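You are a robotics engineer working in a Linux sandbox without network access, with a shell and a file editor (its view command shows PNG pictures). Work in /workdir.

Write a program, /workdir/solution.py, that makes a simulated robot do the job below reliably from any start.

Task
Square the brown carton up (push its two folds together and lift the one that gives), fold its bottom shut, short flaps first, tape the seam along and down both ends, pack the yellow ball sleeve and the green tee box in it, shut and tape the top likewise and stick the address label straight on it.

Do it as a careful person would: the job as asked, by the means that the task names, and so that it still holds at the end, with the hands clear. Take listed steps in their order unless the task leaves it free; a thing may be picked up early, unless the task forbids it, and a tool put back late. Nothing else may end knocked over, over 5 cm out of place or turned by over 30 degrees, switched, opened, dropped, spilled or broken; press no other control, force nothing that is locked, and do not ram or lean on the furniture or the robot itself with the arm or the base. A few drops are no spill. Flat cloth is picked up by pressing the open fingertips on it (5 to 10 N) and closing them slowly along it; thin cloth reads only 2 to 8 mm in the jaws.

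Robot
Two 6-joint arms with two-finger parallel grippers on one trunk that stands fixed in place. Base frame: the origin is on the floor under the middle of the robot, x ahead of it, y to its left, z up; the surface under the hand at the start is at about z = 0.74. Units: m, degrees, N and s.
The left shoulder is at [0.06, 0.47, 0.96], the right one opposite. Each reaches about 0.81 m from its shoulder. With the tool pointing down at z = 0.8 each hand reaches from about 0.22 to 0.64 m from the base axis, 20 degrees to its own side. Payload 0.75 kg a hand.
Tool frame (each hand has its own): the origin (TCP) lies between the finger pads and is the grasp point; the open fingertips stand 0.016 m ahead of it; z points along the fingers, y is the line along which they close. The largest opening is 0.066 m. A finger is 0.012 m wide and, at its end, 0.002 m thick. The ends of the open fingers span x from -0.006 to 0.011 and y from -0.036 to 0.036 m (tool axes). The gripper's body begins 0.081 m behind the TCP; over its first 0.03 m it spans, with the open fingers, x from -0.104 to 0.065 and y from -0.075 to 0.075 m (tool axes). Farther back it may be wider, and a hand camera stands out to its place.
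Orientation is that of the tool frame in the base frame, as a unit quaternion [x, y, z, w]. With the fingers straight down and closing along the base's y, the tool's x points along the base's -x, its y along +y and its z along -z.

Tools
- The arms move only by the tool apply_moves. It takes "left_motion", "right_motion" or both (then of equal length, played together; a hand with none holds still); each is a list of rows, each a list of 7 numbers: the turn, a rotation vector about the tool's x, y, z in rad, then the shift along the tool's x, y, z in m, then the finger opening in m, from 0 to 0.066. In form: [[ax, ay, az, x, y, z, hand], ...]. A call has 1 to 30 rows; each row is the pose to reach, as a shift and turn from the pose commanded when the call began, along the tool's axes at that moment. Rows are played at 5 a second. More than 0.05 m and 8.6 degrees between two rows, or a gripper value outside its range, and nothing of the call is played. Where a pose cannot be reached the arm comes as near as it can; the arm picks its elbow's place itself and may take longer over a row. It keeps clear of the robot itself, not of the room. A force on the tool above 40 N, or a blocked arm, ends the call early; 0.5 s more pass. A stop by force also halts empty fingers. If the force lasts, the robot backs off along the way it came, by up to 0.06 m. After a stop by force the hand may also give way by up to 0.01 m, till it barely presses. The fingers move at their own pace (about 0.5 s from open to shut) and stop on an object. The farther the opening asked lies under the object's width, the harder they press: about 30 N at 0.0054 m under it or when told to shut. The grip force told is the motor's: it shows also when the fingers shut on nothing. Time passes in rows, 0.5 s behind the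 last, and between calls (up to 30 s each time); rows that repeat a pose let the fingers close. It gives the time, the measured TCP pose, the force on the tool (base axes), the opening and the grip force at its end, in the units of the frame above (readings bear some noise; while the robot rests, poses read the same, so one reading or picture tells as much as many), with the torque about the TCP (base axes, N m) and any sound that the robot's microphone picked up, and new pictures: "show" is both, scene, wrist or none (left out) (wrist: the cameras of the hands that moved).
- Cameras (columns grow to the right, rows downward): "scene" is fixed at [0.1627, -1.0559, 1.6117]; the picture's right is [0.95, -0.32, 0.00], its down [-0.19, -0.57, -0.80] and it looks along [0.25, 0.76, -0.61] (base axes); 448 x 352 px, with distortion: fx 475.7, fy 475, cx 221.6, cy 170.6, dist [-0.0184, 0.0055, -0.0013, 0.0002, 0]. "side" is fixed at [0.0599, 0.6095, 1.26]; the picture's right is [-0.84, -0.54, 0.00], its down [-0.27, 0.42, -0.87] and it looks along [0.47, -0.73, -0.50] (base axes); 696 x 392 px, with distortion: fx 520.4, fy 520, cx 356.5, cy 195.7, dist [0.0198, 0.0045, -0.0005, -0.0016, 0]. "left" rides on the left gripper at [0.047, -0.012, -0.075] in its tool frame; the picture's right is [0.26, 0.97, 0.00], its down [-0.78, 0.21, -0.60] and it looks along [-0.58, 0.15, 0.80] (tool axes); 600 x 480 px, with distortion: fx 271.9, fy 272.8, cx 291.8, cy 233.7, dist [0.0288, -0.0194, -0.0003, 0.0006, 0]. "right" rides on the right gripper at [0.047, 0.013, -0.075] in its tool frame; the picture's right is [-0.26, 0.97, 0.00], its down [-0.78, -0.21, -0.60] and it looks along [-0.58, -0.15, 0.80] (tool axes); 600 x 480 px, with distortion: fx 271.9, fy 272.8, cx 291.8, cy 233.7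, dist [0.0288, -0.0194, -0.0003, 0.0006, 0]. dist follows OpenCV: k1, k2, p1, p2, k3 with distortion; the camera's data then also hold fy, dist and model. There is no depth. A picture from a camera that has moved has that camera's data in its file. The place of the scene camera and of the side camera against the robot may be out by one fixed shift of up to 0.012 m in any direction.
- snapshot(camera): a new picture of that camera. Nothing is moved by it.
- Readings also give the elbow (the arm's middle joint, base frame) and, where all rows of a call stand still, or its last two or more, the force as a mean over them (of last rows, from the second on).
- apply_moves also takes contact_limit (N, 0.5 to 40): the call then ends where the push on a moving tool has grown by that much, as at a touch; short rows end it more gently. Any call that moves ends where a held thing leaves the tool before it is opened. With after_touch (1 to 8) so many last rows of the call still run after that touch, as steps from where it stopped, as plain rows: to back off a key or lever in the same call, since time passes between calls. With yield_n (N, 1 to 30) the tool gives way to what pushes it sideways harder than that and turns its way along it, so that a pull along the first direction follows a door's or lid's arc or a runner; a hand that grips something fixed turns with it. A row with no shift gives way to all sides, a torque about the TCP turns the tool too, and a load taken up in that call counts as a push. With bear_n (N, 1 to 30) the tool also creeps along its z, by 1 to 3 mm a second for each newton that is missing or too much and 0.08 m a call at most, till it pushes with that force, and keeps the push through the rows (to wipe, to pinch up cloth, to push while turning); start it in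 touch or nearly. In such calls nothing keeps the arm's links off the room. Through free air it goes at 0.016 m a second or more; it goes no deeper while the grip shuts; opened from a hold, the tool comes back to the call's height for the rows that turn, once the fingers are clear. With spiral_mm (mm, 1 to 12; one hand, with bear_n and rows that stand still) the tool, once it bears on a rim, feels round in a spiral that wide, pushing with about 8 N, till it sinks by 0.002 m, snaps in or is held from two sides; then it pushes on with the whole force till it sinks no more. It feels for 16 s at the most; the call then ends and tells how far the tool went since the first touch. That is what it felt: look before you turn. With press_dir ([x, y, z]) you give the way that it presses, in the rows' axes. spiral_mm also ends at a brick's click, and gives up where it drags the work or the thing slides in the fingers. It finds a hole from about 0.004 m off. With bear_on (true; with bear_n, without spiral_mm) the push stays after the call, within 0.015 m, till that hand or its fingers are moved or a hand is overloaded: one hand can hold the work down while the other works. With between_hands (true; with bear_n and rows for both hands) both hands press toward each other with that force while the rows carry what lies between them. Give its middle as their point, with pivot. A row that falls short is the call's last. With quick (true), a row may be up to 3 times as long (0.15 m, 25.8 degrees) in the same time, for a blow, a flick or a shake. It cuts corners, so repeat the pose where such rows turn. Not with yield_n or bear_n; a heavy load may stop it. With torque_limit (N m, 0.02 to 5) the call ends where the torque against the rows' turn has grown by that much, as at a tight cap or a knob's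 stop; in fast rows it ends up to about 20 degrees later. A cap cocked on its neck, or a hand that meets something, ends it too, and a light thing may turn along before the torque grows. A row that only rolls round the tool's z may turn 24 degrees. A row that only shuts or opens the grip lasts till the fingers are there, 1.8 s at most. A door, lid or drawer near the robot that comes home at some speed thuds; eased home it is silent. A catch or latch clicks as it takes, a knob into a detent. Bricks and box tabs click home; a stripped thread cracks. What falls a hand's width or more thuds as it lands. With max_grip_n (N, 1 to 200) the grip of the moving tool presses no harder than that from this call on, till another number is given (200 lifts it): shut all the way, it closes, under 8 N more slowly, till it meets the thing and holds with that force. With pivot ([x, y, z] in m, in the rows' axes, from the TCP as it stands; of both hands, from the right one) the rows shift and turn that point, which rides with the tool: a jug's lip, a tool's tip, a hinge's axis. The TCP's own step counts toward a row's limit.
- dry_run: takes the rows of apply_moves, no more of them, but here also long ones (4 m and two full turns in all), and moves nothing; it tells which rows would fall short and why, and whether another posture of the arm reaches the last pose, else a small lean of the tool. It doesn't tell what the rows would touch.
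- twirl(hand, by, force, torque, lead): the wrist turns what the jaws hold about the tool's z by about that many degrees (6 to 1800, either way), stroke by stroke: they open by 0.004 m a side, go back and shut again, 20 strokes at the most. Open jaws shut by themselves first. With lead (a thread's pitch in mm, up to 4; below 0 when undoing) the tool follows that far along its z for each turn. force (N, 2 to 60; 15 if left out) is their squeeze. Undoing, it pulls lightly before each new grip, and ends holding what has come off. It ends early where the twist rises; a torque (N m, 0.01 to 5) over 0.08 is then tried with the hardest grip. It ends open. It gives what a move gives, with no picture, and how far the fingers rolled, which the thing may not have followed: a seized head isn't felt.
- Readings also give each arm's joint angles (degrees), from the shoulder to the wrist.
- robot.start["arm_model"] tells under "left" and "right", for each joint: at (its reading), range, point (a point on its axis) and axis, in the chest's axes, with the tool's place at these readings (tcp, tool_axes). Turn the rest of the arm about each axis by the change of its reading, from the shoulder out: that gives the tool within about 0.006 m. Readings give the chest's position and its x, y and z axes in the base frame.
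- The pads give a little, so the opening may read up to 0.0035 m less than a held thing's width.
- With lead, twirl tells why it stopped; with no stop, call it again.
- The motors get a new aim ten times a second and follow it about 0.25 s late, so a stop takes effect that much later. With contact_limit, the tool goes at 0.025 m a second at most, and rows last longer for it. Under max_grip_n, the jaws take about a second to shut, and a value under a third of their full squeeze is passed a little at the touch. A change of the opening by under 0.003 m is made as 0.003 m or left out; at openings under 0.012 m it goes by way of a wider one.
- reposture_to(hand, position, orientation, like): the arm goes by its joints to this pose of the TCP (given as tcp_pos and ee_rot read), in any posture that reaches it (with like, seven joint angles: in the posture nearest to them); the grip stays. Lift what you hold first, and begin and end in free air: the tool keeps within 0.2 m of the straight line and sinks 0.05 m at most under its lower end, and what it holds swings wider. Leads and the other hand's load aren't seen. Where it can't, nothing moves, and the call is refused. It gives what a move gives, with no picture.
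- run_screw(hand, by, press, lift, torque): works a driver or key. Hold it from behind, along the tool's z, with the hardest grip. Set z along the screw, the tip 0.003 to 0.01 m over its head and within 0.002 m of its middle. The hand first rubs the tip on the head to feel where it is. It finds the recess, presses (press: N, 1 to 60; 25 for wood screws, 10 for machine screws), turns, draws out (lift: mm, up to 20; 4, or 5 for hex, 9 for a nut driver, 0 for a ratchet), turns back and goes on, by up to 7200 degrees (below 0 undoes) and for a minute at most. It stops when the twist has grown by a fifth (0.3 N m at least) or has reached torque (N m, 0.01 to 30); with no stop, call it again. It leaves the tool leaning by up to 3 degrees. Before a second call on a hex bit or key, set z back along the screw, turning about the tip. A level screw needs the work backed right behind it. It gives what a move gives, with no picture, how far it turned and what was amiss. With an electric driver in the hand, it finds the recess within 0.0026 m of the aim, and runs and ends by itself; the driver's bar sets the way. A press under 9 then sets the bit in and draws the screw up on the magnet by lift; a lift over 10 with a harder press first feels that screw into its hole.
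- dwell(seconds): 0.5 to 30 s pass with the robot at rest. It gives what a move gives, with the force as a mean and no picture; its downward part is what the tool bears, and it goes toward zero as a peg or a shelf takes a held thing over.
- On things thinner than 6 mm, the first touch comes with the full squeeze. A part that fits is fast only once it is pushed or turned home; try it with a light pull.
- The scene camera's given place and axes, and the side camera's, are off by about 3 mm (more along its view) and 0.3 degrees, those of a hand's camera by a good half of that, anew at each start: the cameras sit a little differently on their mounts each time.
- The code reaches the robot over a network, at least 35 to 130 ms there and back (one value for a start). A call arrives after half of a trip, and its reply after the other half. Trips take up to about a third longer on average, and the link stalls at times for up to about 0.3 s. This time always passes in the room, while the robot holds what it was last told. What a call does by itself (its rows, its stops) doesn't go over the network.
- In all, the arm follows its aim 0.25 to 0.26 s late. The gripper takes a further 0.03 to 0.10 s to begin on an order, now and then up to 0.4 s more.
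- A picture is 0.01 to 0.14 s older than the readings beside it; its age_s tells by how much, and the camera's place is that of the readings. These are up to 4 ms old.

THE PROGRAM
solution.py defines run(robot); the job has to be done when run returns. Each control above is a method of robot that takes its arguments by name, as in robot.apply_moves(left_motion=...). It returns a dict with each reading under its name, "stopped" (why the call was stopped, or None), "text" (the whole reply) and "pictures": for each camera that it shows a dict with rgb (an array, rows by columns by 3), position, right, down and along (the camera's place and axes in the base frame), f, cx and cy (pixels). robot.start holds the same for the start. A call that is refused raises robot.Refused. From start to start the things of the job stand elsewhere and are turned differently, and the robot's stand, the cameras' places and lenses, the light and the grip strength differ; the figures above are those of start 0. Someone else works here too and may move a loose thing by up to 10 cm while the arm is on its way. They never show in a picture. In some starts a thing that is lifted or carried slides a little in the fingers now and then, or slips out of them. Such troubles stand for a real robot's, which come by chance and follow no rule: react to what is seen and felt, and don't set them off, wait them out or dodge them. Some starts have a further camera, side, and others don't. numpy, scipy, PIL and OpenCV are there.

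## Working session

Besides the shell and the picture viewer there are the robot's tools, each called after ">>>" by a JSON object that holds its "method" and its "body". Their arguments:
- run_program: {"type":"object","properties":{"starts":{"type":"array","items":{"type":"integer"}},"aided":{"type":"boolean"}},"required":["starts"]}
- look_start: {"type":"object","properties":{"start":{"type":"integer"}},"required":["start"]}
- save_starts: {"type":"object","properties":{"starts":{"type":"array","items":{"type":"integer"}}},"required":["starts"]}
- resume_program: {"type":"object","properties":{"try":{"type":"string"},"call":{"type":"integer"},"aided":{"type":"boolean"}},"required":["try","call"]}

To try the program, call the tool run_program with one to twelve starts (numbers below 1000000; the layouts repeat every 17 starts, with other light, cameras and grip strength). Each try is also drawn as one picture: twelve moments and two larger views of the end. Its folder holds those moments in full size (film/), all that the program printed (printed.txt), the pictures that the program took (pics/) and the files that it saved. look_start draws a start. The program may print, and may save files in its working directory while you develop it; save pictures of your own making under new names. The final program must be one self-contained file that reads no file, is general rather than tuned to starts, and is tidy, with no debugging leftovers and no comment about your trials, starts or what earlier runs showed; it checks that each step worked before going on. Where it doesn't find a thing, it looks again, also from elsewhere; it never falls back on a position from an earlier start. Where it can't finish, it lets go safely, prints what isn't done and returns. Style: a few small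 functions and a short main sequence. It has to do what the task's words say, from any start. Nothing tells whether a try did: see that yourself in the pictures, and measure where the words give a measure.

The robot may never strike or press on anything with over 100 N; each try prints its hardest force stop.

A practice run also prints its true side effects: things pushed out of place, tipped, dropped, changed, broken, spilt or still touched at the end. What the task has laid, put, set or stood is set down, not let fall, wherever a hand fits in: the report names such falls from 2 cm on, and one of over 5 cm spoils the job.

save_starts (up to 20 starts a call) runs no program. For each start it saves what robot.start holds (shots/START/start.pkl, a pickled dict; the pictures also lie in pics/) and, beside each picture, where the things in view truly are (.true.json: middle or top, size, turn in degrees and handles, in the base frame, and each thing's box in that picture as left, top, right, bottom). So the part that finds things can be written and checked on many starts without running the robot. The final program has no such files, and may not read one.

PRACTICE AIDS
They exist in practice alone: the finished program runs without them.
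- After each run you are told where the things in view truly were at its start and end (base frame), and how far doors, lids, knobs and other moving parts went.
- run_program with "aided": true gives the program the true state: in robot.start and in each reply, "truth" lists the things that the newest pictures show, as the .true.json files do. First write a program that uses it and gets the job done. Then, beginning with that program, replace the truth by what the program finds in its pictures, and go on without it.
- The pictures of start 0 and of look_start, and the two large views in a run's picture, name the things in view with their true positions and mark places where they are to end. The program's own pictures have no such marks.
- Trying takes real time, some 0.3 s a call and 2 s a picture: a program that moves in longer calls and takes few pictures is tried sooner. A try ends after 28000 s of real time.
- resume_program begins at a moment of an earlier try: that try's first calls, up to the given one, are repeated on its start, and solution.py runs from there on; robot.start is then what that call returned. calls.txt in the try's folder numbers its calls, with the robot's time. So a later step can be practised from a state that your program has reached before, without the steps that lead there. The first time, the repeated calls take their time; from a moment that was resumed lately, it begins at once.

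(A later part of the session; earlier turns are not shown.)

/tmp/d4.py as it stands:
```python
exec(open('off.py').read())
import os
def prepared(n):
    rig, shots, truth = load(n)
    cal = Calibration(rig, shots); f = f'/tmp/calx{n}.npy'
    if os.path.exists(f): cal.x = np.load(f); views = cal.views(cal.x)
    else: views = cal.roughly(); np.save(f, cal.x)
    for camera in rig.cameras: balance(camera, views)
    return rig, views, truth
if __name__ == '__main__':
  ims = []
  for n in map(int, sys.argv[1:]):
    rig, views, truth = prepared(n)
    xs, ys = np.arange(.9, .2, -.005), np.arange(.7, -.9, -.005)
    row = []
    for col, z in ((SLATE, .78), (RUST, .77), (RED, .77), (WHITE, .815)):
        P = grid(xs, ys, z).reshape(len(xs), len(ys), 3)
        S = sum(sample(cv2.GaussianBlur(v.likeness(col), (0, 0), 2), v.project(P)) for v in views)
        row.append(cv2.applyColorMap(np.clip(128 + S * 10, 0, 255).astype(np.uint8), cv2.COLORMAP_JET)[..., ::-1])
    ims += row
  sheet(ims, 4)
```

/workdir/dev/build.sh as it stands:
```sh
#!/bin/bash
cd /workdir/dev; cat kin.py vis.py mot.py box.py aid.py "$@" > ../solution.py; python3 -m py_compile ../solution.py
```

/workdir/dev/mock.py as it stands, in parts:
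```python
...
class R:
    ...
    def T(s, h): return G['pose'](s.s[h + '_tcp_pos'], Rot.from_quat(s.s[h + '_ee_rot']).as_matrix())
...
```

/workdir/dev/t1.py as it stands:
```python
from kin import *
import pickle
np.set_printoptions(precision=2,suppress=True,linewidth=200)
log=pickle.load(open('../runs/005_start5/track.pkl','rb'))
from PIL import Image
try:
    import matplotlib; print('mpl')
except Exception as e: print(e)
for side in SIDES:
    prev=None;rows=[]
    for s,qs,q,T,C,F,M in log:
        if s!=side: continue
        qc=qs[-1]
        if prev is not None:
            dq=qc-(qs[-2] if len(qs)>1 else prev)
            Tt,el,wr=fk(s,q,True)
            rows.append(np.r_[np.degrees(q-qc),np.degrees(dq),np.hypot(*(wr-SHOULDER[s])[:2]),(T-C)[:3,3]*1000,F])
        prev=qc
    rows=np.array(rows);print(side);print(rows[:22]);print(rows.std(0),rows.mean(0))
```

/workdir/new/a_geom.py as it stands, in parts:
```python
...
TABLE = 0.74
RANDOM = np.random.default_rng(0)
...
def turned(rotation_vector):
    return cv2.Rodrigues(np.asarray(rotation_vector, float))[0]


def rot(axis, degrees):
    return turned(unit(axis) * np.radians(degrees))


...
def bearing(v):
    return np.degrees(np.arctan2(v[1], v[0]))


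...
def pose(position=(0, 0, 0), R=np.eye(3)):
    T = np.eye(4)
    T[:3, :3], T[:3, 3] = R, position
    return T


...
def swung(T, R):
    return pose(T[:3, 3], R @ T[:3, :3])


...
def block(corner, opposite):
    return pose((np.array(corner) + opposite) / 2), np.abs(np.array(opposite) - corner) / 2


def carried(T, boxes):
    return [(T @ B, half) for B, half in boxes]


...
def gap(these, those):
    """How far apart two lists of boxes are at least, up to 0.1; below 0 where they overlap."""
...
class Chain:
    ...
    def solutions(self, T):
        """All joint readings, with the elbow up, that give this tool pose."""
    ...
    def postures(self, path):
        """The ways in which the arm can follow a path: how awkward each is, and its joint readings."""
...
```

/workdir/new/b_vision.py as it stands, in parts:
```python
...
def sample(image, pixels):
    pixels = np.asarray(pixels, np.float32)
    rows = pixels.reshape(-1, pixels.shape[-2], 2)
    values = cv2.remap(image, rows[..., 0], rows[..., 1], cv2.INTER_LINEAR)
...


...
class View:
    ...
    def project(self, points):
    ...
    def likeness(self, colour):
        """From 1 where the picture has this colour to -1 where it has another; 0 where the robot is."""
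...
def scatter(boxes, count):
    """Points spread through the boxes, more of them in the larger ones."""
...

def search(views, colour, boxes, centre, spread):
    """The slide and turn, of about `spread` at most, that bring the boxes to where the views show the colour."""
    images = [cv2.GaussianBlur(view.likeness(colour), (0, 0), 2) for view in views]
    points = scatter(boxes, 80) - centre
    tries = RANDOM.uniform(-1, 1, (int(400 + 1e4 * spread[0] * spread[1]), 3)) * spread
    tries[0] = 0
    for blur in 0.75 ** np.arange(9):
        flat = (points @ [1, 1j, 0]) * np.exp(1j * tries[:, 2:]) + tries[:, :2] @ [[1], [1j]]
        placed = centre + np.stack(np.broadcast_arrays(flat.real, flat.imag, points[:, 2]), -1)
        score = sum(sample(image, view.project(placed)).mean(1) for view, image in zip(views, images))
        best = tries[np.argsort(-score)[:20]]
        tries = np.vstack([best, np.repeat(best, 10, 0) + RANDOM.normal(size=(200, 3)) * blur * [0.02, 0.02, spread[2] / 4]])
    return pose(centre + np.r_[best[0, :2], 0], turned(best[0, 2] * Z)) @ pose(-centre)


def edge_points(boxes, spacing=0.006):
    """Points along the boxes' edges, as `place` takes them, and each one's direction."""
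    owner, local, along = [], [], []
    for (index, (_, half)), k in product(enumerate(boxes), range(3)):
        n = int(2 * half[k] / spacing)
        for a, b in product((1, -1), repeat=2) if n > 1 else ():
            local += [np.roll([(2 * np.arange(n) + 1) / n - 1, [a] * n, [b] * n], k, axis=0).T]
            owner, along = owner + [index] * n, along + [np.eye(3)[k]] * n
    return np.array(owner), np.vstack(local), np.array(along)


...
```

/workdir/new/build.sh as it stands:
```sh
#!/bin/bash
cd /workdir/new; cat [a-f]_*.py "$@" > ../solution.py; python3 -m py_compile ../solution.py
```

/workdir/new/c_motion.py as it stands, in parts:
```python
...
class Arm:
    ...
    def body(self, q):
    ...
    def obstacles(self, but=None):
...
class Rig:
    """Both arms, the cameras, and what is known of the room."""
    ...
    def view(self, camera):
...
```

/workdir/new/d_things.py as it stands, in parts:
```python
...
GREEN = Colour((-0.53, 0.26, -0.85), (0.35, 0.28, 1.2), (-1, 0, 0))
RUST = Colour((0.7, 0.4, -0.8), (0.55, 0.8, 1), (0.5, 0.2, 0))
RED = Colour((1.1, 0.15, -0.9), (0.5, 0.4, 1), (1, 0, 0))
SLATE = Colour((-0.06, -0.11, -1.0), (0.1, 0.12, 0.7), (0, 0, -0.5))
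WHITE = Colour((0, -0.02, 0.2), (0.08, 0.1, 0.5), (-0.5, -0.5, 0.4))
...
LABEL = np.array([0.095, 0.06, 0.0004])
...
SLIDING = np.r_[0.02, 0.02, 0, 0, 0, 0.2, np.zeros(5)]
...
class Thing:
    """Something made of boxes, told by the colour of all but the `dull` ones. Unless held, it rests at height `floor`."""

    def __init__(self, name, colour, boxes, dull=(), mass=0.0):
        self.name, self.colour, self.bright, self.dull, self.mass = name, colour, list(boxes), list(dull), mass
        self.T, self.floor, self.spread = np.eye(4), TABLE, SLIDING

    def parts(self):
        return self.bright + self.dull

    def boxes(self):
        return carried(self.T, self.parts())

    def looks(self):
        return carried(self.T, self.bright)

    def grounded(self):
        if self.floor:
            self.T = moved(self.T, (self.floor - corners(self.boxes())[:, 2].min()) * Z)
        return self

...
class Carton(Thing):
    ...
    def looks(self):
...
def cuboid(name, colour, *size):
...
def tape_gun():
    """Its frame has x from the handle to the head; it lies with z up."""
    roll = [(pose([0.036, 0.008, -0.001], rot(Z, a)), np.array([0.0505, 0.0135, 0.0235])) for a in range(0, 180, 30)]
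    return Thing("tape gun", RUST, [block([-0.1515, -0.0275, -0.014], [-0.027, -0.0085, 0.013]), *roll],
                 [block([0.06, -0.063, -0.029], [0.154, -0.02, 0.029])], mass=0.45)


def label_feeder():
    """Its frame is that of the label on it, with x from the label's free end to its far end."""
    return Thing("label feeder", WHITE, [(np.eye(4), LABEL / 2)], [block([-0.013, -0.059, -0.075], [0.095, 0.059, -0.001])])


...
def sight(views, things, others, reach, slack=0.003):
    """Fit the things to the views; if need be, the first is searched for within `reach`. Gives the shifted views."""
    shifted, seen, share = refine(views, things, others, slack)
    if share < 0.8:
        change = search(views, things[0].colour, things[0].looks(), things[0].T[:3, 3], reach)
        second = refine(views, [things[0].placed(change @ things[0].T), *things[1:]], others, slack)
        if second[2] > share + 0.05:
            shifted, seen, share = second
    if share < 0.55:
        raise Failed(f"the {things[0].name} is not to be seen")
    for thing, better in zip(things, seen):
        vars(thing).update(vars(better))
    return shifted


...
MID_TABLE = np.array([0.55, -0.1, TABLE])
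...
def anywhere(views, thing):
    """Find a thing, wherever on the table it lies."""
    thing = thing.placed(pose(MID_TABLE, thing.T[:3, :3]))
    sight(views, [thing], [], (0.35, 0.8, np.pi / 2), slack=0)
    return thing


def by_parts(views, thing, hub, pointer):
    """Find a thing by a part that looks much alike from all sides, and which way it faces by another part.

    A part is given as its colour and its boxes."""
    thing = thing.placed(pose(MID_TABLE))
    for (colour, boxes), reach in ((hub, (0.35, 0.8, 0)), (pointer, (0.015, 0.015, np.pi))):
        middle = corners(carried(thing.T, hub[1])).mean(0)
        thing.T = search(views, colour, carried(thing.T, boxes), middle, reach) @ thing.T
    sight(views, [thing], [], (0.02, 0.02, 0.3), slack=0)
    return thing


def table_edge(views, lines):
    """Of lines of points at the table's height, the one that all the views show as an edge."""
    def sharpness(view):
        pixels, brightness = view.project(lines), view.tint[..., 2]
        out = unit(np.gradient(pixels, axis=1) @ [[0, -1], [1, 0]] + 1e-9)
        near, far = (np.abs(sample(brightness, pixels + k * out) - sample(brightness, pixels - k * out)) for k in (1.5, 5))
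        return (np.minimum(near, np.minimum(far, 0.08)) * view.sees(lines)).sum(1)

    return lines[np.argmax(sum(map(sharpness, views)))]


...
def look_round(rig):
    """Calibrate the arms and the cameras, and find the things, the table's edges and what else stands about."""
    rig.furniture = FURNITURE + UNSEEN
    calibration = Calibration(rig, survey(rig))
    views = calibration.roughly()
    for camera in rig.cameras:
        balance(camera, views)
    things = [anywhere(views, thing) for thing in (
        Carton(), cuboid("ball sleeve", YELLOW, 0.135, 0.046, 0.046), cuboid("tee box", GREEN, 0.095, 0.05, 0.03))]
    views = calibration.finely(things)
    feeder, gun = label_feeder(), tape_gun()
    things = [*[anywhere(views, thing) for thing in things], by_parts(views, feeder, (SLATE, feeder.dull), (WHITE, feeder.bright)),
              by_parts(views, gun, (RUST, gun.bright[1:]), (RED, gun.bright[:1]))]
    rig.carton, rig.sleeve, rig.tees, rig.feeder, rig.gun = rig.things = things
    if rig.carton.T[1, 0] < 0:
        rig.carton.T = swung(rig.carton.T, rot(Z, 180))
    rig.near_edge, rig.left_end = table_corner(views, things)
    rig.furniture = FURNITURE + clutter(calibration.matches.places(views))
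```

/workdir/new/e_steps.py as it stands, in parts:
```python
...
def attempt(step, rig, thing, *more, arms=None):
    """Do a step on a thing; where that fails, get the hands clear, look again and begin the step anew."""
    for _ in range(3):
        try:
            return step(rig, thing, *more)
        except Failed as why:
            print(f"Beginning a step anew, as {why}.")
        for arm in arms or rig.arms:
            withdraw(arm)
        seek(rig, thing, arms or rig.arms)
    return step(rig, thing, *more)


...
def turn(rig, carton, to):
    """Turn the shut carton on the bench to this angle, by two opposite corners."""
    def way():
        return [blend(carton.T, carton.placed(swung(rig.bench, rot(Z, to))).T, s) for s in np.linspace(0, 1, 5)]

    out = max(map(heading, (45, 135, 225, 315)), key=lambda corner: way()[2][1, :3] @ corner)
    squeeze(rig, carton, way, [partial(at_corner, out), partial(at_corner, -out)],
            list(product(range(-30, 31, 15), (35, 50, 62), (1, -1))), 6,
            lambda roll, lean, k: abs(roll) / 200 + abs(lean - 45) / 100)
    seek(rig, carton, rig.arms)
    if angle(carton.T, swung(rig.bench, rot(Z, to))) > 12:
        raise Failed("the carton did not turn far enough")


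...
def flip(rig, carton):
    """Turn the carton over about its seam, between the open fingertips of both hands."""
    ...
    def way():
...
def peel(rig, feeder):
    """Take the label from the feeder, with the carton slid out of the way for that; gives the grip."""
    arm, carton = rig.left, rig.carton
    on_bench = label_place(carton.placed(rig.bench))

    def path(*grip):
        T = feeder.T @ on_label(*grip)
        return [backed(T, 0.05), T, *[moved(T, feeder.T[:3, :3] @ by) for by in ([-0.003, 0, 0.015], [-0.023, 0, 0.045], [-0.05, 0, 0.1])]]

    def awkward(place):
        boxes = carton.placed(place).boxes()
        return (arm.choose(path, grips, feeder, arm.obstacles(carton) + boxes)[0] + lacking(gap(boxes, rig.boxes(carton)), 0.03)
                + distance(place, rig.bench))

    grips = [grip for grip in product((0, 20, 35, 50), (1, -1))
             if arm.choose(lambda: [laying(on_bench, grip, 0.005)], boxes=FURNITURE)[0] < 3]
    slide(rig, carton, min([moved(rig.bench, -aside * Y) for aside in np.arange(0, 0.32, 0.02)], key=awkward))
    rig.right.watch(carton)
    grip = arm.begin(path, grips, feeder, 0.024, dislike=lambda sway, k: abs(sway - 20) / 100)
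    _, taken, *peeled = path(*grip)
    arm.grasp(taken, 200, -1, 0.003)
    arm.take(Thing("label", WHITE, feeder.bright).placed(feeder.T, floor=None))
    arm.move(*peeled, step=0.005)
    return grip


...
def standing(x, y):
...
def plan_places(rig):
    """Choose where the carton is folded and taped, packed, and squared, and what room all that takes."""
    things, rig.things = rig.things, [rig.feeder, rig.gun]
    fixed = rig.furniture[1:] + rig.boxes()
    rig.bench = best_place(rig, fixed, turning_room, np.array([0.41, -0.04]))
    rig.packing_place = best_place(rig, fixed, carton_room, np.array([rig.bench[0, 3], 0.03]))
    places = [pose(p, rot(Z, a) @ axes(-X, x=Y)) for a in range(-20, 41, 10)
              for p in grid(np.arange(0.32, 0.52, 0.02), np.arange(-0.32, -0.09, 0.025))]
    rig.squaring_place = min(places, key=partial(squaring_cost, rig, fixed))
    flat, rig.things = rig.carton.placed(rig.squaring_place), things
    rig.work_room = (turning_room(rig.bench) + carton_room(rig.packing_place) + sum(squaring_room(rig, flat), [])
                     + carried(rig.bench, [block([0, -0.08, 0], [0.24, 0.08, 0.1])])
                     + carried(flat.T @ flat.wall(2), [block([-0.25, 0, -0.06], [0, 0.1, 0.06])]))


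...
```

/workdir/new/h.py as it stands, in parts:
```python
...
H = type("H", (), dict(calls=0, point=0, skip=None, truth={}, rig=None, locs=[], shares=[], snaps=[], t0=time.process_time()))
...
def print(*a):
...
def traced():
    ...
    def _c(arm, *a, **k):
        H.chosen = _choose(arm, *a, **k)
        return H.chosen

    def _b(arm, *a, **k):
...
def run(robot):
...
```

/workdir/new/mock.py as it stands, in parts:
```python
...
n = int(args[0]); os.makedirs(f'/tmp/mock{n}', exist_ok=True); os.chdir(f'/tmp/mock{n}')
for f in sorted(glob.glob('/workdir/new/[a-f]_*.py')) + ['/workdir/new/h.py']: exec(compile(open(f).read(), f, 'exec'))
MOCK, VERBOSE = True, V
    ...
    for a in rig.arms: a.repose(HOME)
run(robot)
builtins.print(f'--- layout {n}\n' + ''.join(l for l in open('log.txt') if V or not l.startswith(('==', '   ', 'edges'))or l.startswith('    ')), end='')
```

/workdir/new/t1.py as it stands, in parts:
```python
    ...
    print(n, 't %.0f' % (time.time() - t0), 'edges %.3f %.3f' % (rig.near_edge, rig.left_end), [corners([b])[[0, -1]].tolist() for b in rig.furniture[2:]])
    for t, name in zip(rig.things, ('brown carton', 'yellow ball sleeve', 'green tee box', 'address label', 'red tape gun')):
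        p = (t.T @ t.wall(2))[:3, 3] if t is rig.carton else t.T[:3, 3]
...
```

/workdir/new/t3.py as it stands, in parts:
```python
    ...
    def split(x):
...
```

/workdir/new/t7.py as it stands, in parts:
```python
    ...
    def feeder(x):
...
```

View /workdir/v/a.png

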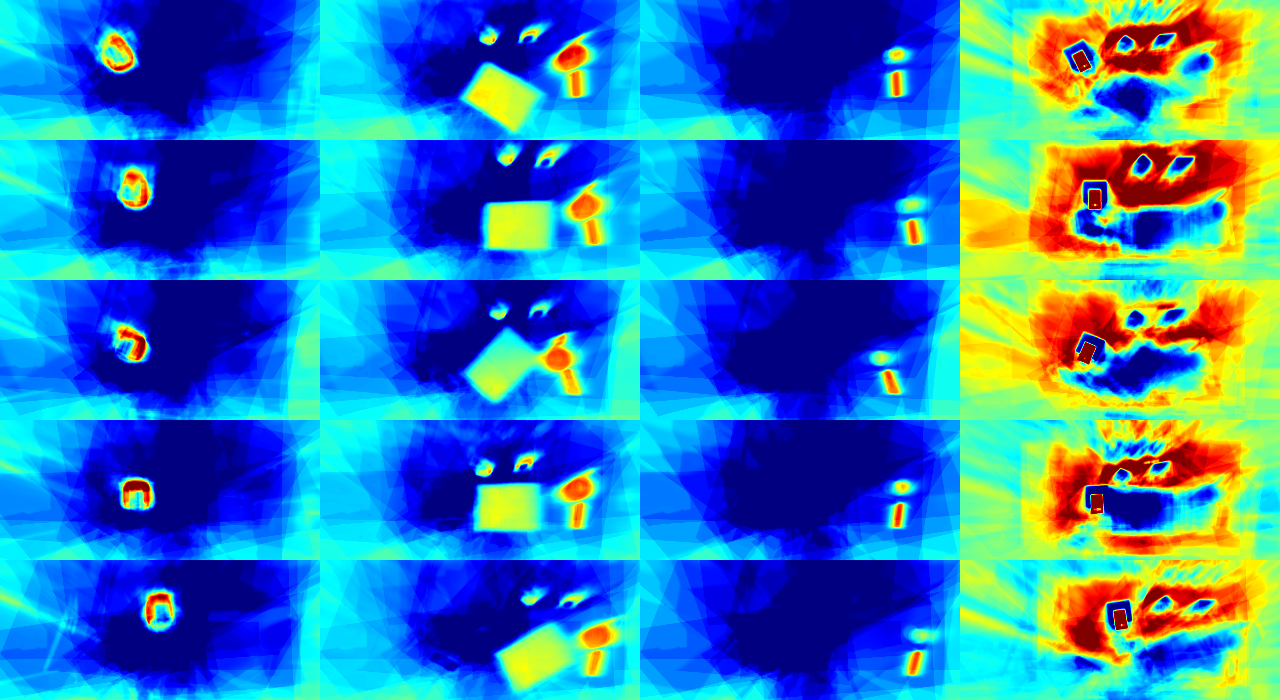

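```bash
cd /workdir/new; python3 - <<'E'
s = open('b_vision.py').read()
a = s.index('def search'); b = s.index("def edge_points")
s = s[:a] + '''def search(views, patches, centre, spread):
    """The slide and turn, of about `spread` at most, that bring patches, each a colour and boxes, to where they are seen."""
    clues = [(scatter(boxes, 80 // len(patches)) - centre, [cv2.GaussianBlur(view.likeness(colour), (0, 0), 2) for view in views])
             for colour, boxes in patches]
    tries = RANDOM.uniform(-1, 1, (int(400 + 3e4 * spread[0] * spread[1]), 3)) * spread
    tries[0] = 0
    for blur in 0.8 ** np.arange(12):
        score = 0
        for points, images in clues:
            flat = (points @ [1, 1j, 0]) * np.exp(1j * tries[:, 2:]) + tries[:, :2] @ [[1], [1j]]
            placed = centre + np.stack(np.broadcast_arrays(flat.real, flat.imag, points[:, 2]), -1)
            score += sum(sample(image, view.project(placed)).mean(1) for view, image in zip(views, images))
        best = tries[np.argsort(-score)[:20]]
        tries = np.vstack([best, np.repeat(best, 20, 0) + RANDOM.normal(size=(400, 3)) * blur * [0.02, 0.02, spread[2] / 3]])
    return pose(centre + np.r_[best[0, :2], 0], turned(best[0, 2] * Z)) @ pose(-centre)


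''' + s[b:]
open('b_vision.py','w').write(s)
s = open('d_things.py').read()
a = s.index('def by_parts'); b = s.index("def table_edge")
s = s[:a] + s[b:]
s = s.replace('''    feeder, gun = label_feeder(), tape_gun()
    things = [*[anywhere(views, thing) for thing in things], by_parts(views, feeder, (SLATE, feeder.dull), (WHITE, feeder.bright)),
              by_parts(views, gun, (RUST, gun.bright[1:]), (RED, gun.bright[:1]))]
''', '''    things = [anywhere(views, thing) for thing in [*things, label_feeder(), tape_gun()]]
''')
s = s.replace("(0.35, 0.8, np.pi / 2), slack=0)", "(0.35, 0.8, np.pi), slack=0)")
s = s.replace("search(views, things[0].colour, things[0].looks(), things[0].T[:3, 3], reach)", "search(views, things[0].patches(), things[0].T[:3, 3], reach)")
s = s.replace('''    """Something made of boxes, told by the colour of all but the `dull` ones. Unless held, it rests at height `floor`."""

    def __init__(self, name, colour, boxes, dull=(), mass=0.0):
        self.name, self.colour, self.bright, self.dull, self.mass = name, colour, list(boxes), list(dull), mass
        self.T, self.floor, self.spread = np.eye(4), TABLE, SLIDING
''', '''    """Something made of boxes, told by the colour of all but the `dull` ones and by `marks`, each a colour and boxes.

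    Unless it is held, it rests at the height `floor`."""

    def __init__(self, name, colour, boxes, dull=(), marks=(), mass=0.0):
        self.name, self.colour, self.bright, self.dull, self.marks = name, colour, list(boxes), list(dull), marks
        self.T, self.floor, self.spread, self.mass = np.eye(4), TABLE, SLIDING, mass
''')
s = s.replace('''    def grounded(self):''', '''    def patches(self):
        return [(self.colour, self.looks()), *[(colour, carried(self.T, boxes)) for colour, boxes in self.marks]]

    def grounded(self):''')
s = s.replace('''    return Thing("tape gun", RUST, [block([-0.1515, -0.0275, -0.014], [-0.027, -0.0085, 0.013]), *roll],
                 [block([0.06, -0.063, -0.029], [0.154, -0.02, 0.029])], mass=0.45)''', '''    handle, head = block([-0.1515, -0.0275, -0.014], [-0.027, -0.0085, 0.013]), block([0.06, -0.063, -0.029], [0.154, -0.02, 0.029])
    return Thing("tape gun", RUST, [handle, *roll], [head], [(RED, [handle])], mass=0.45)''')
s = s.replace('''    return Thing("label feeder", WHITE, [(np.eye(4), LABEL / 2)], [block([-0.013, -0.059, -0.075], [0.095, 0.059, -0.001])])''',
'''    body = [block([-0.013, -0.059, -0.075], [0.095, 0.059, -0.001])]
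    return Thing("label feeder", WHITE, [(np.eye(4), LABEL / 2)], body, [(SLATE, body)])''')
open('d_things.py','w').write(s)
E
cat > /tmp/d5.py <<'E'
__name__ = 'x'
exec(open('/tmp/d4.py').read())
for n in map(int, sys.argv[1:]):
    rig, views, truth = prepared(n)
    for th, name, dy in ((label_feeder(), 'address label', 90), (tape_gun(), 'red tape gun', 0), (cuboid("tee box", GREEN, 0.095, 0.05, 0.03), 'green tee box', 0)):
        out = []; t0 = time.time()
        for k in range(4):
            t = th.placed(pose(MID_TABLE)); T = search(views, t.patches(), t.T[:3, 3], (.35, .8, np.pi)) @ t.T
            out.append('%.0f/%.0f' % (1000 * np.linalg.norm((T[:3, 3] - truth[name]['centre'])[:2]), (bearing(T[:3, 0]) - truth[name]['yaw'] - dy + 180) % 360 - 180))
        print(n, name, out, '%.1f s' % ((time.time() - t0) / 4))
E
export OMP_NUM_THREADS=1 OPENBLAS_NUM_THREADS=1; python3 /tmp/d5.py 4 9 & python3 /tmp/d5.py 13 5 16; wait
```

```text
4 address label ['3/2', '5/-3', '5/-3', '5/3'] 1.8 s
4 red tape gun ['12/-0', '12/1', '10/1', '10/-0'] 1.7 s
4 green tee box ['10/179', '8/-176', '7/-179', '6/-179'] 1.6 s
9 address label ['1/-3', '8/-9', '5/-4', '4/-2'] 1.7 s
9 red tape gun ['1/2', '5/1', '2/0', '3/2'] 1.7 s
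9 green tee box ['6/-179', '9/-178', '9/179', '13/-6'] 1.7 s
13 address label ['4/-1', '3/-9', '150/162', '135/102'] 1.8 s
13 red tape gun ['4/2', '5/0', '4/1', '7/-1'] 1.8 s
13 green tee box ['6/-3', '6/2', '7/-178', '4/-178'] 1.7 s
5 address label ['9/-0', '5/3', '7/-2', '5/-3'] 1.7 s
5 red tape gun ['4/0', '5/-1', '4/2', '5/1'] 1.7 s
5 green tee box ['4/1', '4/-0', '3/180', '4/177'] 1.6 s
16 address label ['2/3', '3/-2', '3/3', '3/3'] 1.6 s
16 red tape gun ['8/-3', '6/-0', '10/-1', '5/-0'] 1.6 s
16 green tee box ['2/-10', '3/-179', '3/2', '4/0'] 1.5 s
```

```bash
cd /workdir/new; python3 - <<'E'
s = open('d_things.py').read()
s = s.replace('''    body = [block([-0.013, -0.059, -0.075], [0.095, 0.059, -0.001])]
    return Thing("label feeder", WHITE, [(np.eye(4), LABEL / 2)], body, [(SLATE, body)])''', '''    body, back = (block([x, -0.059, -0.075], [0.095, 0.059, -0.001]) for x in (-0.013, 0.05))
    sides = [block([-0.013, k * 0.033, -0.04], [0.05, k * 0.059, -0.001]) for k in (1, -1)]
    return Thing("label feeder", WHITE, [(np.eye(4), LABEL / 2)], [body], [(SLATE, [back]), (SLATE, sides)])''')
s = s.replace('''    if share < 0.8:
        change''', '''    for _ in range(3):
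        if share > 0.8:
            break
        change''')
open('d_things.py','w').write(s)
E
export OMP_NUM_THREADS=1 OPENBLAS_NUM_THREADS=1; sed -i "s/, (tape_gun.*0)):/,):/; s/range(4)/range(8)/" /tmp/d5.py; python3 /tmp/d5.py 4 9 & python3 /tmp/d5.py 13 5 16; wait
cat > /tmp/d1.py <<'E'
import sys
src = open('/workdir/new/mock.py').read().replace("run(robot)\nbuiltins", "raise SystemExit\nbuiltins").split("raise SystemExit")[0]
sys.argv = ['x', '13']
exec(src)
rig = Rig(robot); look_round(rig)
rig.bench = standing(.41, -.04); rig.things = [rig.carton, rig.feeder, rig.gun]
c = rig.carton; vars(c).update(vars(c.placed(rig.bench, skew=90., upper=np.full(4, 90.))))
def squeeze(rig, carton, way, holds, options, force, dislike=None):
    for arm, grip in zip(rig.arms, holds):
        def path(*option):
            return [T @ grip(k, *option, off) for k, T, off in [(0, way()[0], 0.05), *[(k, T, 0) for k, T in enumerate(way())], (-1, way()[-1], 0.05)]]
        for o in options:
            P = path(*o)
            builtins.print(arm.side, o, [(T[:3, 3].round(3).tolist(), len(arm.chain.solutions(T))) for T in P])
            for cost, qs in arm.chain.postures(P):
                builtins.print(cost, np.degrees(qs[0]).round(), np.degrees(qs[-1]).round(), [round(gap(arm.body(q), arm.obstacles(carton)), 3) for q in qs[::3]])
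    raise SystemExit
flip(rig, c)
E
python3 /tmp/d1.py
```

```text
4 address label ['8/2', '8/8', '10/11', '7/4', '6/-0', '8/1', '8/0', '10/-16'] 4.1 s
9 address label ['14/-1', '3/-6', '3/-3', '17/-20', '4/-2', '7/-5', '7/-6', '5/-8'] 3.8 s
13 address label ['5/-2', '7/3', '8/-3', '4/0', '16/-12', '9/1', '9/-4', '10/-18'] 3.8 s
5 address label ['11/-1', '7/-6', '4/2', '11/-4', '5/-1', '3/-15', '5/-5', '5/-5'] 3.9 s
16 address label ['14/1', '5/5', '12/5', '9/1', '1/-2', '1/-0', '3/5', '13/-1'] 3.7 s
left (1,) [([0.41, 0.135, 0.861], 2), ([0.41, 0.085, 0.861], 2), ([0.41, 0.085, 0.93], 2), ([0.407, 0.085, 0.93], 2), ([0.404, 0.085, 0.932], 2), ([0.402, 0.084, 0.935], 2), ([0.402, 0.085, 0.94], 2), ([0.405, 0.085, 0.944], 2), ([0.41, 0.085, 0.946], 2), ([0.41, 0.085, 0.803], 2), ([0.41, 0.135, 0.803], 2)]
0.12023019762969116 [  22.   38.  113.  -76.  -70. -151.] [ 22.  48. 110. -74. -72.  22.] [np.float64(0.025), np.float64(0.025), np.float64(0.094), np.float64(0.087), np.float64(0.094), np.float64(0.1), np.float64(0.097), np.float64(0.1), np.float64(0.1), np.float64(0.1), np.float64(0.1), np.float64(0.084), np.float64(0.013), np.float64(0.013)]
left (-1,) [([0.41, 0.135, 0.861], 2), ([0.41, 0.085, 0.861], 2), ([0.41, 0.085, 0.93], 2), ([0.407, 0.085, 0.93], 2), ([0.404, 0.085, 0.932], 2), ([0.402, 0.084, 0.935], 2), ([0.402, 0.085, 0.94], 2), ([0.405, 0.085, 0.944], 2), ([0.41, 0.085, 0.946], 2), ([0.41, 0.085, 0.803], 2), ([0.41, 0.135, 0.803], 2)]
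0.14076832178142645 [  22.   38.  113.  104.   70. -151.] [ 22.  48. 110. 106.  72.  22.] [np.float64(0.071), np.float64(0.071), np.float64(0.1), np.float64(0.1), np.float64(0.1), np.float64(0.1), np.float64(0.1), np.float64(0.1), np.float64(0.1), np.float64(0.1), np.float64(0.1), np.float64(0.039), np.float64(-0.033), np.float64(-0.033)]
right (1,) [([0.41, -0.215, 0.861], 2), ([0.41, -0.165, 0.861], 2), ([0.41, -0.165, 0.93], 2), ([0.407, -0.165, 0.93], 2), ([0.404, -0.165, 0.932], 2), ([0.402, -0.164, 0.935], 2), ([0.402, -0.165, 0.94], 2), ([0.405, -0.165, 0.944], 1), ([0.41, -0.165, 0.946], 2), ([0.41, -0.165, 0.803], 2), ([0.41, -0.215, 0.803], 2)]
0.125595665794444 [  10.   36.  118.  -86.  -76. -154.] [ 10.  46. 115. -85. -77.  19.] [np.float64(0.025), np.float64(0.025), np.float64(0.094), np.float64(0.087), np.float64(0.094), np.float64(0.1), np.float64(0.097), np.float64(0.1), np.float64(0.1), np.float64(0.1), np.float64(0.1), np.float64(0.084), np.float64(0.013), np.float64(0.013)]
right (-1,) [([0.41, -0.215, 0.861], 2), ([0.41, -0.165, 0.861], 2), ([0.41, -0.165, 0.93], 2), ([0.407, -0.165, 0.93], 2), ([0.404, -0.165, 0.932], 2), ([0.402, -0.164, 0.935], 2), ([0.402, -0.165, 0.94], 2), ([0.405, -0.165, 0.944], 1), ([0.41, -0.165, 0.946], 2), ([0.41, -0.165, 0.803], 2), ([0.41, -0.215, 0.803], 2)]
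0.13711199168924523 [  10.   36.  118.   94.   76. -154.] [ 10.  46. 115.  95.  77.  19.] [np.float64(0.071), np.float64(0.071), np.float64(0.1), np.float64(0.1), np.float64(0.1), np.float64(0.1), np.float64(0.1), np.float64(0.1), np.float64(0.1), np.float64(0.1), np.float64(0.1), np.float64(0.039), np.float64(-0.033), np.float64(-0.033)]
```

```bash
cd /workdir/new; cat >> h.py <<'E'


def why(arm, path, options=((),), work=None, boxes=None, **k):
    """What is in the way of each option."""
    rig = arm.rig; other = rig.arms[arm.side == "left"]
    named = [(t.name, t.boxes()) for t in rig.things if t is not arm.held] + [("furniture%d" % i, [b]) for i, b in enumerate(rig.furniture)] + [("other", other.body(other.goal) + other.front(other.goal))]
    ways = sorted([(c, i, o, qs) for i, o in enumerate(options) for c, qs in arm.chain.postures(path(*o))], key=lambda w: w[:2])
    print("   why: %d of %d options have postures" % (len({w[1] for w in ways}), len(list(options))))
    for c, i, o, qs in ways[:3]:
        body, front = [b for q in qs for b in arm.body(q)], [b for q in qs for b in arm.front(q)]
        print("   why: %.2f" % c, np.round(o, 3).tolist(), *["%s %s %.0f" % (part, n, 1000 * g) for part, bs in (("body", body), ("front", front)) for n, b in named if (g := gap(bs, b)) < 0.012])
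E
python3 - <<'E'
s = open('/workdir/new/h.py').read()
s = s.replace('''        H.chosen = _choose(arm, *a, **k)
''', '''        H.chosen = _choose(arm, *a, **k)
        if H.chosen[0] > 1.2 and sys._getframe(1).f_code.co_name == "begin" and sys._getframe(3).f_code.co_name != "watch": why(arm, *a, **k)
''')
open('/workdir/new/h.py','w').write(s)
s = open('/workdir/new/mock.py').read()
s = s.replace("if V or not l.startswith(('==', '   ', 'edges'))or l.startswith('    ')", "if V or not l.startswith(('==', '   ', 'edges')) or l.startswith(('    ', '   why'))")
open('/workdir/new/mock.py','w').write(s)
E
python3 mock.py 13 | head -30
```

```text
--- layout 13
   why: 4 of 14 options have postures
   why: 0.91 [0.0, -45.0, 0.0, 0.02] body label feeder -0 body furniture0 4 front tee box 8 front furniture0 3
   why: 0.92 [0.0, 45.0, 180.0, 0.02] body label feeder -0 front tee box 8 front furniture0 3
   why: 0.93 [0.0, 30.0, 180.0, 0.02] body label feeder 8 front tee box 8 front furniture0 5
  l park/pick cost 1.26 [0.0, 30.0, 180.0, 0.02] [ 41  56  50  30  64 -76]
places [410 -40] [410 30] [400 -95] 90 [430 280] 0 [580 280] 90
   why: 2 of 2 options have postures
   why: 0.12 [1] body ball sleeve -19 front carton -14
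   why: 0.14 [-1] body ball sleeve -32 body furniture0 -33 front carton -14
  l flip/squeeze cost inf None False
Beginning a step anew, as the left hand has no room for its work.
   why: 2 of 2 options have postures
   why: 0.12 [1] body ball sleeve -19 front carton -14
   why: 0.14 [-1] body ball sleeve -32 body furniture0 -33 front carton -14
  l flip/squeeze cost inf None False
Beginning a step anew, as the left hand has no room for its work.
   why: 2 of 2 options have postures
   why: 0.12 [1] body ball sleeve -19 front carton -14
   why: 0.14 [-1] body ball sleeve -32 body furniture0 -33 front carton -14
  l flip/squeeze cost inf None False
Beginning a step anew, as the left hand has no room for its work.
   why: 2 of 2 options have postures
   why: 0.12 [1] body ball sleeve -19 front carton -14
   why: 0.14 [-1] body ball sleeve -32 body furniture0 -33 front carton -14
  l flip/squeeze cost inf None False
FAILED #305     option = arm.begin(path, options, carton, OPEN, boxes=arm.obstacles(carton), dislike=dislike)
  File "/workdir/new/h.py", line 133, in _b
    try: return _begin(arm, *a, **k)
                ~~~~~~^^^^^^^^^^^^^^
```

```bash
cd /workdir/new; sed -i 's/block(\[0, -0.08, 0\], \[0.24, 0.08, 0.1\])/block([0, -0.06, 0], [0.32, 0.06, 0.1])/' e_steps.py; export OMP_NUM_THREADS=1 OPENBLAS_NUM_THREADS=1; python3 t1.py 4 | cut -c1-80 & python3 mock.py -v 13 | sed -n '/places/p;/== 16/,$p' | head -90; wait
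```

```text
places [410 -40] [410 30] [400 -95] 90 [520 250] -90 [610 280] 90
== 16 flip carton #295 t=504 cpu=31
  l flip/squeeze cost 0.12 [1] [  20   42  102  -89  -75 -143]
  r flip/squeeze cost 0.36 [1] [  12   32  128  -73  -73 -161]
== 17 pack it #328 t=563 cpu=32
== 18 hold carton #328 t=563 cpu=32
  l fill/hold cost 0.06 [30, 1] [ 48  13  98  26  49 -56]
== 19 pack ball sleeve #336 t=574 cpu=32
  l pack/pick cost 0.47 [1, 29, 0] [ 20  37  82  34  55 -88]
   why: 1 of 2 options have postures
   why: 0.06 [-50] body carton 2 front carton 1
  l fill/pack cost 1.51 [-50] [52 30 62 -1 56  2]
== 20 pack tee box #352 t=603 cpu=32
  l pack/pick cost 0.94 [1, 20, 180] [ 15  54  50  20  72 -81]
  l fill/pack cost 0.41 [-50] [52 30 62 -1 56  2]
== 21 shut its top #369 t=634 cpu=33
== 22 shut_right carton #369 t=634 cpu=33
  l shut_right/hold cost 0.06 [30, 1] [ 40   5 109  30  49 -66]
  r shut_right/push_short cost 0.16 [15, 15, 1] [  31   19   97 -158  -71   21]
  r shut_right/pinch_short cost 0.15 [0.05, 20.0, -1.0] [ 46  26  81 -17  60  53]
== 23 shut_left carton #398 t=687 cpu=34
  r shut_left/hold cost 0.06 [30, -1] [ 39   4 111  31  50 -68]
  l shut_left/push_short cost 0.09 [-15, 30, -1] [  35   22   96 -142  -62   13]
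  r shut_left/bend_long cost 0.07 [90, 1] [ 10  43  99 -82 -84  38]
== 24 shut_long carton #432 t=748 cpu=34
  r shut_long/bend_long cost 0.10 [90, -1] [ 15  29 134 -76 -86  16]
  l shut_long/on_flaps cost -0.37 [45, -1] [ 38  28  81  47  50 -77]
== 25 tape its top #448 t=774 cpu=34
== 26 tape_strip tape gun #448 t=774 cpu=34
  r tape_strip/take_gun cost 0.10 [] [-34  22 116  57  28 -92]
  r tape_strip/roll_up cost 0.09 [] [  50   -8  112  -52   50 -104]
  r tape_strip/put_down cost 0.10 [] [ -36   21  118 -113  -29   76]
== 27 turn carton #484 t=836 cpu=34
  l turn/squeeze cost 0.43 [-15, 62, -1] [  30   52   57   33   69 -121]
  r turn/squeeze cost 0.92 [15, 62, -1] [ 61  12 130 -58  24  63]
== 28 turn carton #507 t=873 cpu=36
   why: 1 of 30 options have postures
   why: 1.35 [-30, 50, -1] body furniture1 -3 front carton -17 front label feeder 7
  l turn/squeeze cost 4.67 [-30, 50, -1] [  26   62   47 -128  -69   42]
  r turn/squeeze cost 0.45 [0, 62, -1] [ 60  10 129 -27  15  39]
== 29 hold_shut carton #529 t=909 cpu=38
  l hold_shut/on_flaps cost -0.37 [45, 1] [40 28 91 54 42 94]
== 30 tape_strip tape gun #533 t=916 cpu=38
  r tape_strip/take_gun cost 0.10 [] [-34  22 116  57  28 -92]
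  r tape_strip/roll_up cost 0.09 [] [  50   -8  112  -52   50 -104]
  r tape_strip/put_down cost 0.10 [] [ -36   21  118 -113  -29   76]
== 31 stick the label on #566 t=972 cpu=38
== 32 stick_label label feeder #566 t=972 cpu=38
   why: 0 of 0 options have postures
  l stick_label/peel cost inf None False
Beginning a step anew, as the left hand has no room for its work.
   why: 0 of 0 options have postures
  l stick_label/peel cost inf None False
Beginning a step anew, as the left hand has no room for its work.
   why: 0 of 0 options have postures
  l stick_label/peel cost inf None False
Beginning a step anew, as the left hand has no room for its work.
   why: 0 of 0 options have postures
  l stick_label/peel cost inf None False
FAILED #594     grip = arm.begin(path, grips, feeder, 0.024, dislike=lambda sway, k: abs(sway - 20) / 100)
  File "/workdir/new/h.py", line 133, in _b
    try: return _begin(arm, *a, **k)
                ~~~~~~^^^^^^^^^^^^^^
  File "/workdir/new/c_motion.py", line 196, in begin
    raise Failed(f"the {self.side} hand has no room for its work")
Failed: the left hand has no room for its work

4 t 40 edges 0.256 0.449 [[[0.6599999999999999, -0.39999999999999997, 0.0], [0.8
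    brown carton [ 6. -0.  1.] 57 -123.0
    yellow ball sleeve [7. 1. 0.] 105 106.0
    green tee box [7. 1. 0.] -162 16.0
    address label [ 7. -0.  0.] 27 -63.0
    red tape gun [6. 1. 0.] 3 3.0
```

```bash
cd /workdir/new; sed -i 's/arm.choose(lambda: \[laying(on_bench, grip, 0.005)\], boxes=FURNITURE)/arm.choose(lambda: [laying(on_bench, grip, 0.005)], work=carton, boxes=FURNITURE)/' e_steps.py
cat > /tmp/d1.py <<'E'
import sys
src = open('/workdir/new/mock.py').read().replace("run(robot)\nbuiltins", "raise SystemExit\nbuiltins").split("raise SystemExit")[0]
sys.argv = ['x', '13']
exec(src)
rig = Rig(robot); look_round(rig)
rig.bench = standing(.41, -.04); rig.things = [rig.carton, rig.feeder, rig.gun]
c = rig.carton; vars(c).update(vars(c.placed(swung(rig.bench, rot(Z, 90)), skew=90., upper=np.full(4, 90.), lower=np.full(4, 90.))))
def squeeze(rig, carton, way, holds, options, force, dislike=None):
    for arm, grip in zip(rig.arms[:1], holds):
        def path(*option):
            return [T @ grip(k, *option, off) for k, T, off in [(0, way()[0], 0.05), *[(k, T, 0) for k, T in enumerate(way())], (-1, way()[-1], 0.05)]]
        for o in options:
            if o[0] > -10: continue
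            P = path(*o)
            builtins.print(arm.side, o, [len(arm.chain.solutions(T)) for T in P], [np.degrees(q).round().astype(int).tolist() for T in (P[0], P[-1]) for q in arm.chain.solutions(T)])
    raise SystemExit
turn(rig, c, 180)
E
python3 /tmp/d1.py
```

```text
left (-30, 35, 1) [0, 0, 2, 1, 2, 2, 2] [[74, 29, 128, -117, 47, -59], [74, 29, 128, 63, -47, 121]]
left (-30, 35, -1) [0, 0, 2, 1, 2, 2, 2] [[74, 29, 128, -117, 47, 121], [74, 29, 128, 63, -47, -59]]
left (-30, 50, 1) [2, 2, 2, 1, 2, 2, 2] [[26, 62, 47, 52, 69, 42], [26, 62, 47, -128, -69, -138], [74, 26, 119, -84, 41, -91], [74, 26, 119, 96, -41, 89]]
left (-30, 50, -1) [2, 2, 2, 1, 2, 2, 2] [[26, 62, 47, 52, 69, -138], [26, 62, 47, -128, -69, 42], [74, 26, 119, -84, 41, 89], [74, 26, 119, 96, -41, -91]]
left (-30, 62, 1) [2, 2, 2, 2, 2, 2, 2] [[30, 53, 59, 44, 55, 45], [30, 53, 59, -136, -55, -135], [73, 28, 110, -59, 45, -115], [73, 28, 110, 121, -45, 65]]
left (-30, 62, -1) [2, 2, 2, 2, 2, 2, 2] [[30, 53, 59, 44, 55, -135], [30, 53, 59, -136, -55, 45], [73, 28, 110, -59, 45, 65], [73, 28, 110, 121, -45, -115]]
left (-15, 35, 1) [0, 0, 2, 2, 2, 2, 2] [[69, 24, 131, -129, 37, -42], [69, 24, 131, 51, -37, 138]]
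left (-15, 35, -1) [0, 0, 2, 2, 2, 2, 2] [[69, 24, 131, -129, 37, 138], [69, 24, 131, 51, -37, -42]]
left (-15, 50, 1) [0, 2, 2, 2, 2, 2, 2] [[68, 21, 122, -86, 26, -85], [68, 21, 122, 94, -26, 95]]
left (-15, 50, -1) [0, 2, 2, 2, 2, 2, 2] [[68, 21, 122, -86, 26, 95], [68, 21, 122, 94, -26, -85]]
left (-15, 62, 1) [2, 2, 2, 2, 1, 2, 2] [[31, 66, 28, 31, 80, 68], [31, 66, 28, -149, -80, -112], [67, 22, 113, -48, 32, -123], [67, 22, 113, 132, -32, 57]]
left (-15, 62, -1) [2, 2, 2, 2, 1, 2, 2] [[31, 66, 28, 31, 80, -112], [31, 66, 28, -149, -80, 68], [67, 22, 113, -48, 32, 57], [67, 22, 113, 132, -32, -123]]
```

```bash
cd /workdir/new; sed -i 's/list(product(range(-30, 31, 15), (35, 50, 62), (1, -1))), 6,/list(product(range(-45, 46, 15), (35, 50, 62, 72), (1, -1))), 6,/' e_steps.py; time python3 mock.py 13 5 16 9 4 | cut -c1-200 | uniq | head -120
```

```text
--- layout 13
   why: 4 of 14 options have postures
   why: 0.91 [0.0, -45.0, 0.0, 0.02] body ball sleeve 5 body label feeder -0 body furniture0 4 front tee box 8 front furniture0 3
   why: 0.92 [0.0, 45.0, 180.0, 0.02] body label feeder -0 front tee box 8 front furniture0 3
   why: 0.93 [0.0, 30.0, 180.0, 0.02] body label feeder 8 front tee box 8 front furniture0 5
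  l park/pick cost 1.26 [0.0, 30.0, 180.0, 0.02] [ 41  56  50  30  64 -76]
places [410 -40] [410 30] [400 -95] 90 [520 250] -90 [610 280] 90
   why: 1 of 2 options have postures
   why: 0.06 [-50] body carton 2 front carton 1
  l fill/pack cost 1.51 [-50] [52 30 62 -1 56  2]
   why: 6 of 6 options have postures
   why: 0.09 [35, 1] body carton -36 front carton -9 front label feeder -4
   why: 0.09 [35, -1] body carton -27 front carton -9 front label feeder -4
   why: 0.16 [20, -1] body carton -34 front carton -28 front label feeder -3
  l stick_label/peel cost inf None False
Beginning a step anew, as the left hand has no room for its work.
   why: 6 of 6 options have postures
   why: 0.09 [35, 1] body carton -36 front carton -9 front label feeder -4
   why: 0.09 [35, -1] body carton -27 front carton -9 front label feeder -4
   why: 0.16 [20, -1] body carton -34 front carton -28 front label feeder -3
  l stick_label/peel cost inf None False
Beginning a step anew, as the left hand has no room for its work.
   why: 6 of 6 options have postures
   why: 0.09 [35, 1] body carton -36 front carton -9 front label feeder -4
   why: 0.09 [35, -1] body carton -27 front carton -9 front label feeder -4
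   why: 0.16 [20, -1] body carton -34 front carton -28 front label feeder -3
  l stick_label/peel cost inf None False
Beginning a step anew, as the left hand has no room for its work.
   why: 6 of 6 options have postures
   why: 0.09 [35, 1] body carton -36 front carton -9 front label feeder -4
   why: 0.09 [35, -1] body carton -27 front carton -9 front label feeder -4
   why: 0.16 [20, -1] body carton -34 front carton -28 front label feeder -3
  l stick_label/peel cost inf None False
FAILED #587     grip = arm.begin(path, grips, feeder, 0.024, dislike=lambda sway, k: abs(sway - 20) / 100)
  File "/workdir/new/h.py", line 133, in _b
    try: return _begin(arm, *a, **k)
                ~~~~~~^^^^^^^^^^^^^^
  File "/workdir/new/c_motion.py", line 196, in begin
    raise Failed(f"the {self.side} hand has no room for its work")
Failed: the left hand has no room for its work

--- layout 5
places [340 -130] [330 30] [320 -295] 90 [430 280] -45 [520 310] -45
   why: 0 of 2 options have postures
  r flip/squeeze cost inf None False
Beginning a step anew, as the right hand has no room for its work.
   why: 0 of 2 options have postures
  r flip/squeeze cost inf None False
Beginning a step anew, as the right hand has no room for its work.
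   why: 0 of 2 options have postures
  r flip/squeeze cost inf None False
Beginning a step anew, as the right hand has no room for its work.
   why: 0 of 2 options have postures
  r flip/squeeze cost inf None False
FAILED #341     option = arm.begin(path, options, carton, OPEN, boxes=arm.obstacles(carton), dislike=dislike)
  File "/workdir/new/h.py", line 133, in _b
    try: return _begin(arm, *a, **k)
                ~~~~~~^^^^^^^^^^^^^^
  File "/workdir/new/c_motion.py", line 196, in begin
    raise Failed(f"the {self.side} hand has no room for its work")
Failed: the right hand has no room for its work

--- layout 16
places [400 -40] [400 30] [420 -145] 110 [550 250] 0 [520 130] 90
   why: 1 of 1 options have postures
   why: 0.37 [] body furniture0 9 body furniture1 -2 front carton 9 front furniture0 -4
   why: 0.45 [] body furniture0 9 body furniture1 -2 front carton 9 front furniture0 -4
  l square/push_folds cost 4.03 [] [ 53  29 115 -53 -13 -48]
   why: 4 of 10 options have postures
   why: 0.10 [-65, 1] body carton -17 front carton -12
   why: 0.10 [-65, -1] body carton -11 front carton -12
   why: 0.54 [-50, 1] body carton -9 front carton -12
  r stand_up cost 1.53 [-50, -1] [ 22  16 155 127  75 -71]
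Beginning a step anew, as the right arm finds no free way.
   why: 4 of 10 options have postures
   why: 0.10 [-65, 1] body carton -17 front carton -12
   why: 0.10 [-65, -1] body carton -11 front carton -12
   why: 0.54 [-50, 1] body carton -9 front carton -12
  r stand_up cost 1.53 [-50, -1] [ 22  16 155 127  75 -71]
Beginning a step anew, as the right arm finds no free way.
   why: 4 of 10 options have postures
   why: 0.10 [-65, 1] body carton -17 front carton -12
   why: 0.10 [-65, -1] body carton -11 front carton -12
   why: 0.54 [-50, 1] body carton -9 front carton -12
  r stand_up cost 1.53 [-50, -1] [ 22  16 155 127  75 -71]
Beginning a step anew, as the right arm finds no free way.
   why: 4 of 10 options have postures
   why: 0.10 [-65, 1] body carton -17 front carton -12
   why: 0.10 [-65, -1] body carton -11 front carton -12
   why: 0.54 [-50, 1] body carton -9 front carton -12
  r stand_up cost 1.53 [-50, -1] [ 22  16 155 127  75 -71]
FAILED #108     ~~~~~~~~~~~^^^
  File "/workdir/new/c_motion.py", line 164, in travel
    for via in self.route(q):
               ~~~~~~~~~~^^^
  File "/workdir/new/c_motion.py", line 160, in route
    raise Failed(f"the {self.side} arm finds no free way")
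Failed: the right arm finds no free way

--- layout 9
places [360 -40] [360 30] [340 -95] 90 [520 190] 180 [460 310] -45
   why: 2 of 2 options have postures
   why: 1.26 [1] front carton -14
   why: 1.28 [-1] body furniture0 -33 front carton -14
  r flip/squeeze cost 1.26 [1] [  14   29  139  -69  -74 -169]
   why: 2 of 2 options have postures
   why: 0.06 [-50] body carton 2 front carton 1
   why: 0.24 [50] body carton 2 front carton 1
  l fill/pack cost 1.52 [-50] [56 23 73 -4 52  8]
DONE #609 t=1040 cpu=29
--- layout 4
places [410 -40] [410 30] [400 -95] 90 [550 280] 90 [430 340] 180
   why: 1 of 2 options have postures
   why: 0.06 [-50] body carton 2 front carton 1
  l fill/pack cost 1.51 [-50] [52 30 62 -1 56  2]
   why: 4 of 6 options have postures
   why: 0.09 [35, -1] body carton -26 front carton -7 front label feeder -4
   why: 0.12 [35, 1] body carton -37 front carton -7 front label feeder -4
  l stick_label/peel cost inf None False
Beginning a step anew, as the left hand has no room for its work.
real	2m16.790s
user	4m6.410s
sys	0m0.248s
```

```bash
cd /workdir/new; python3 mk.py
```

```text
(no output)
```

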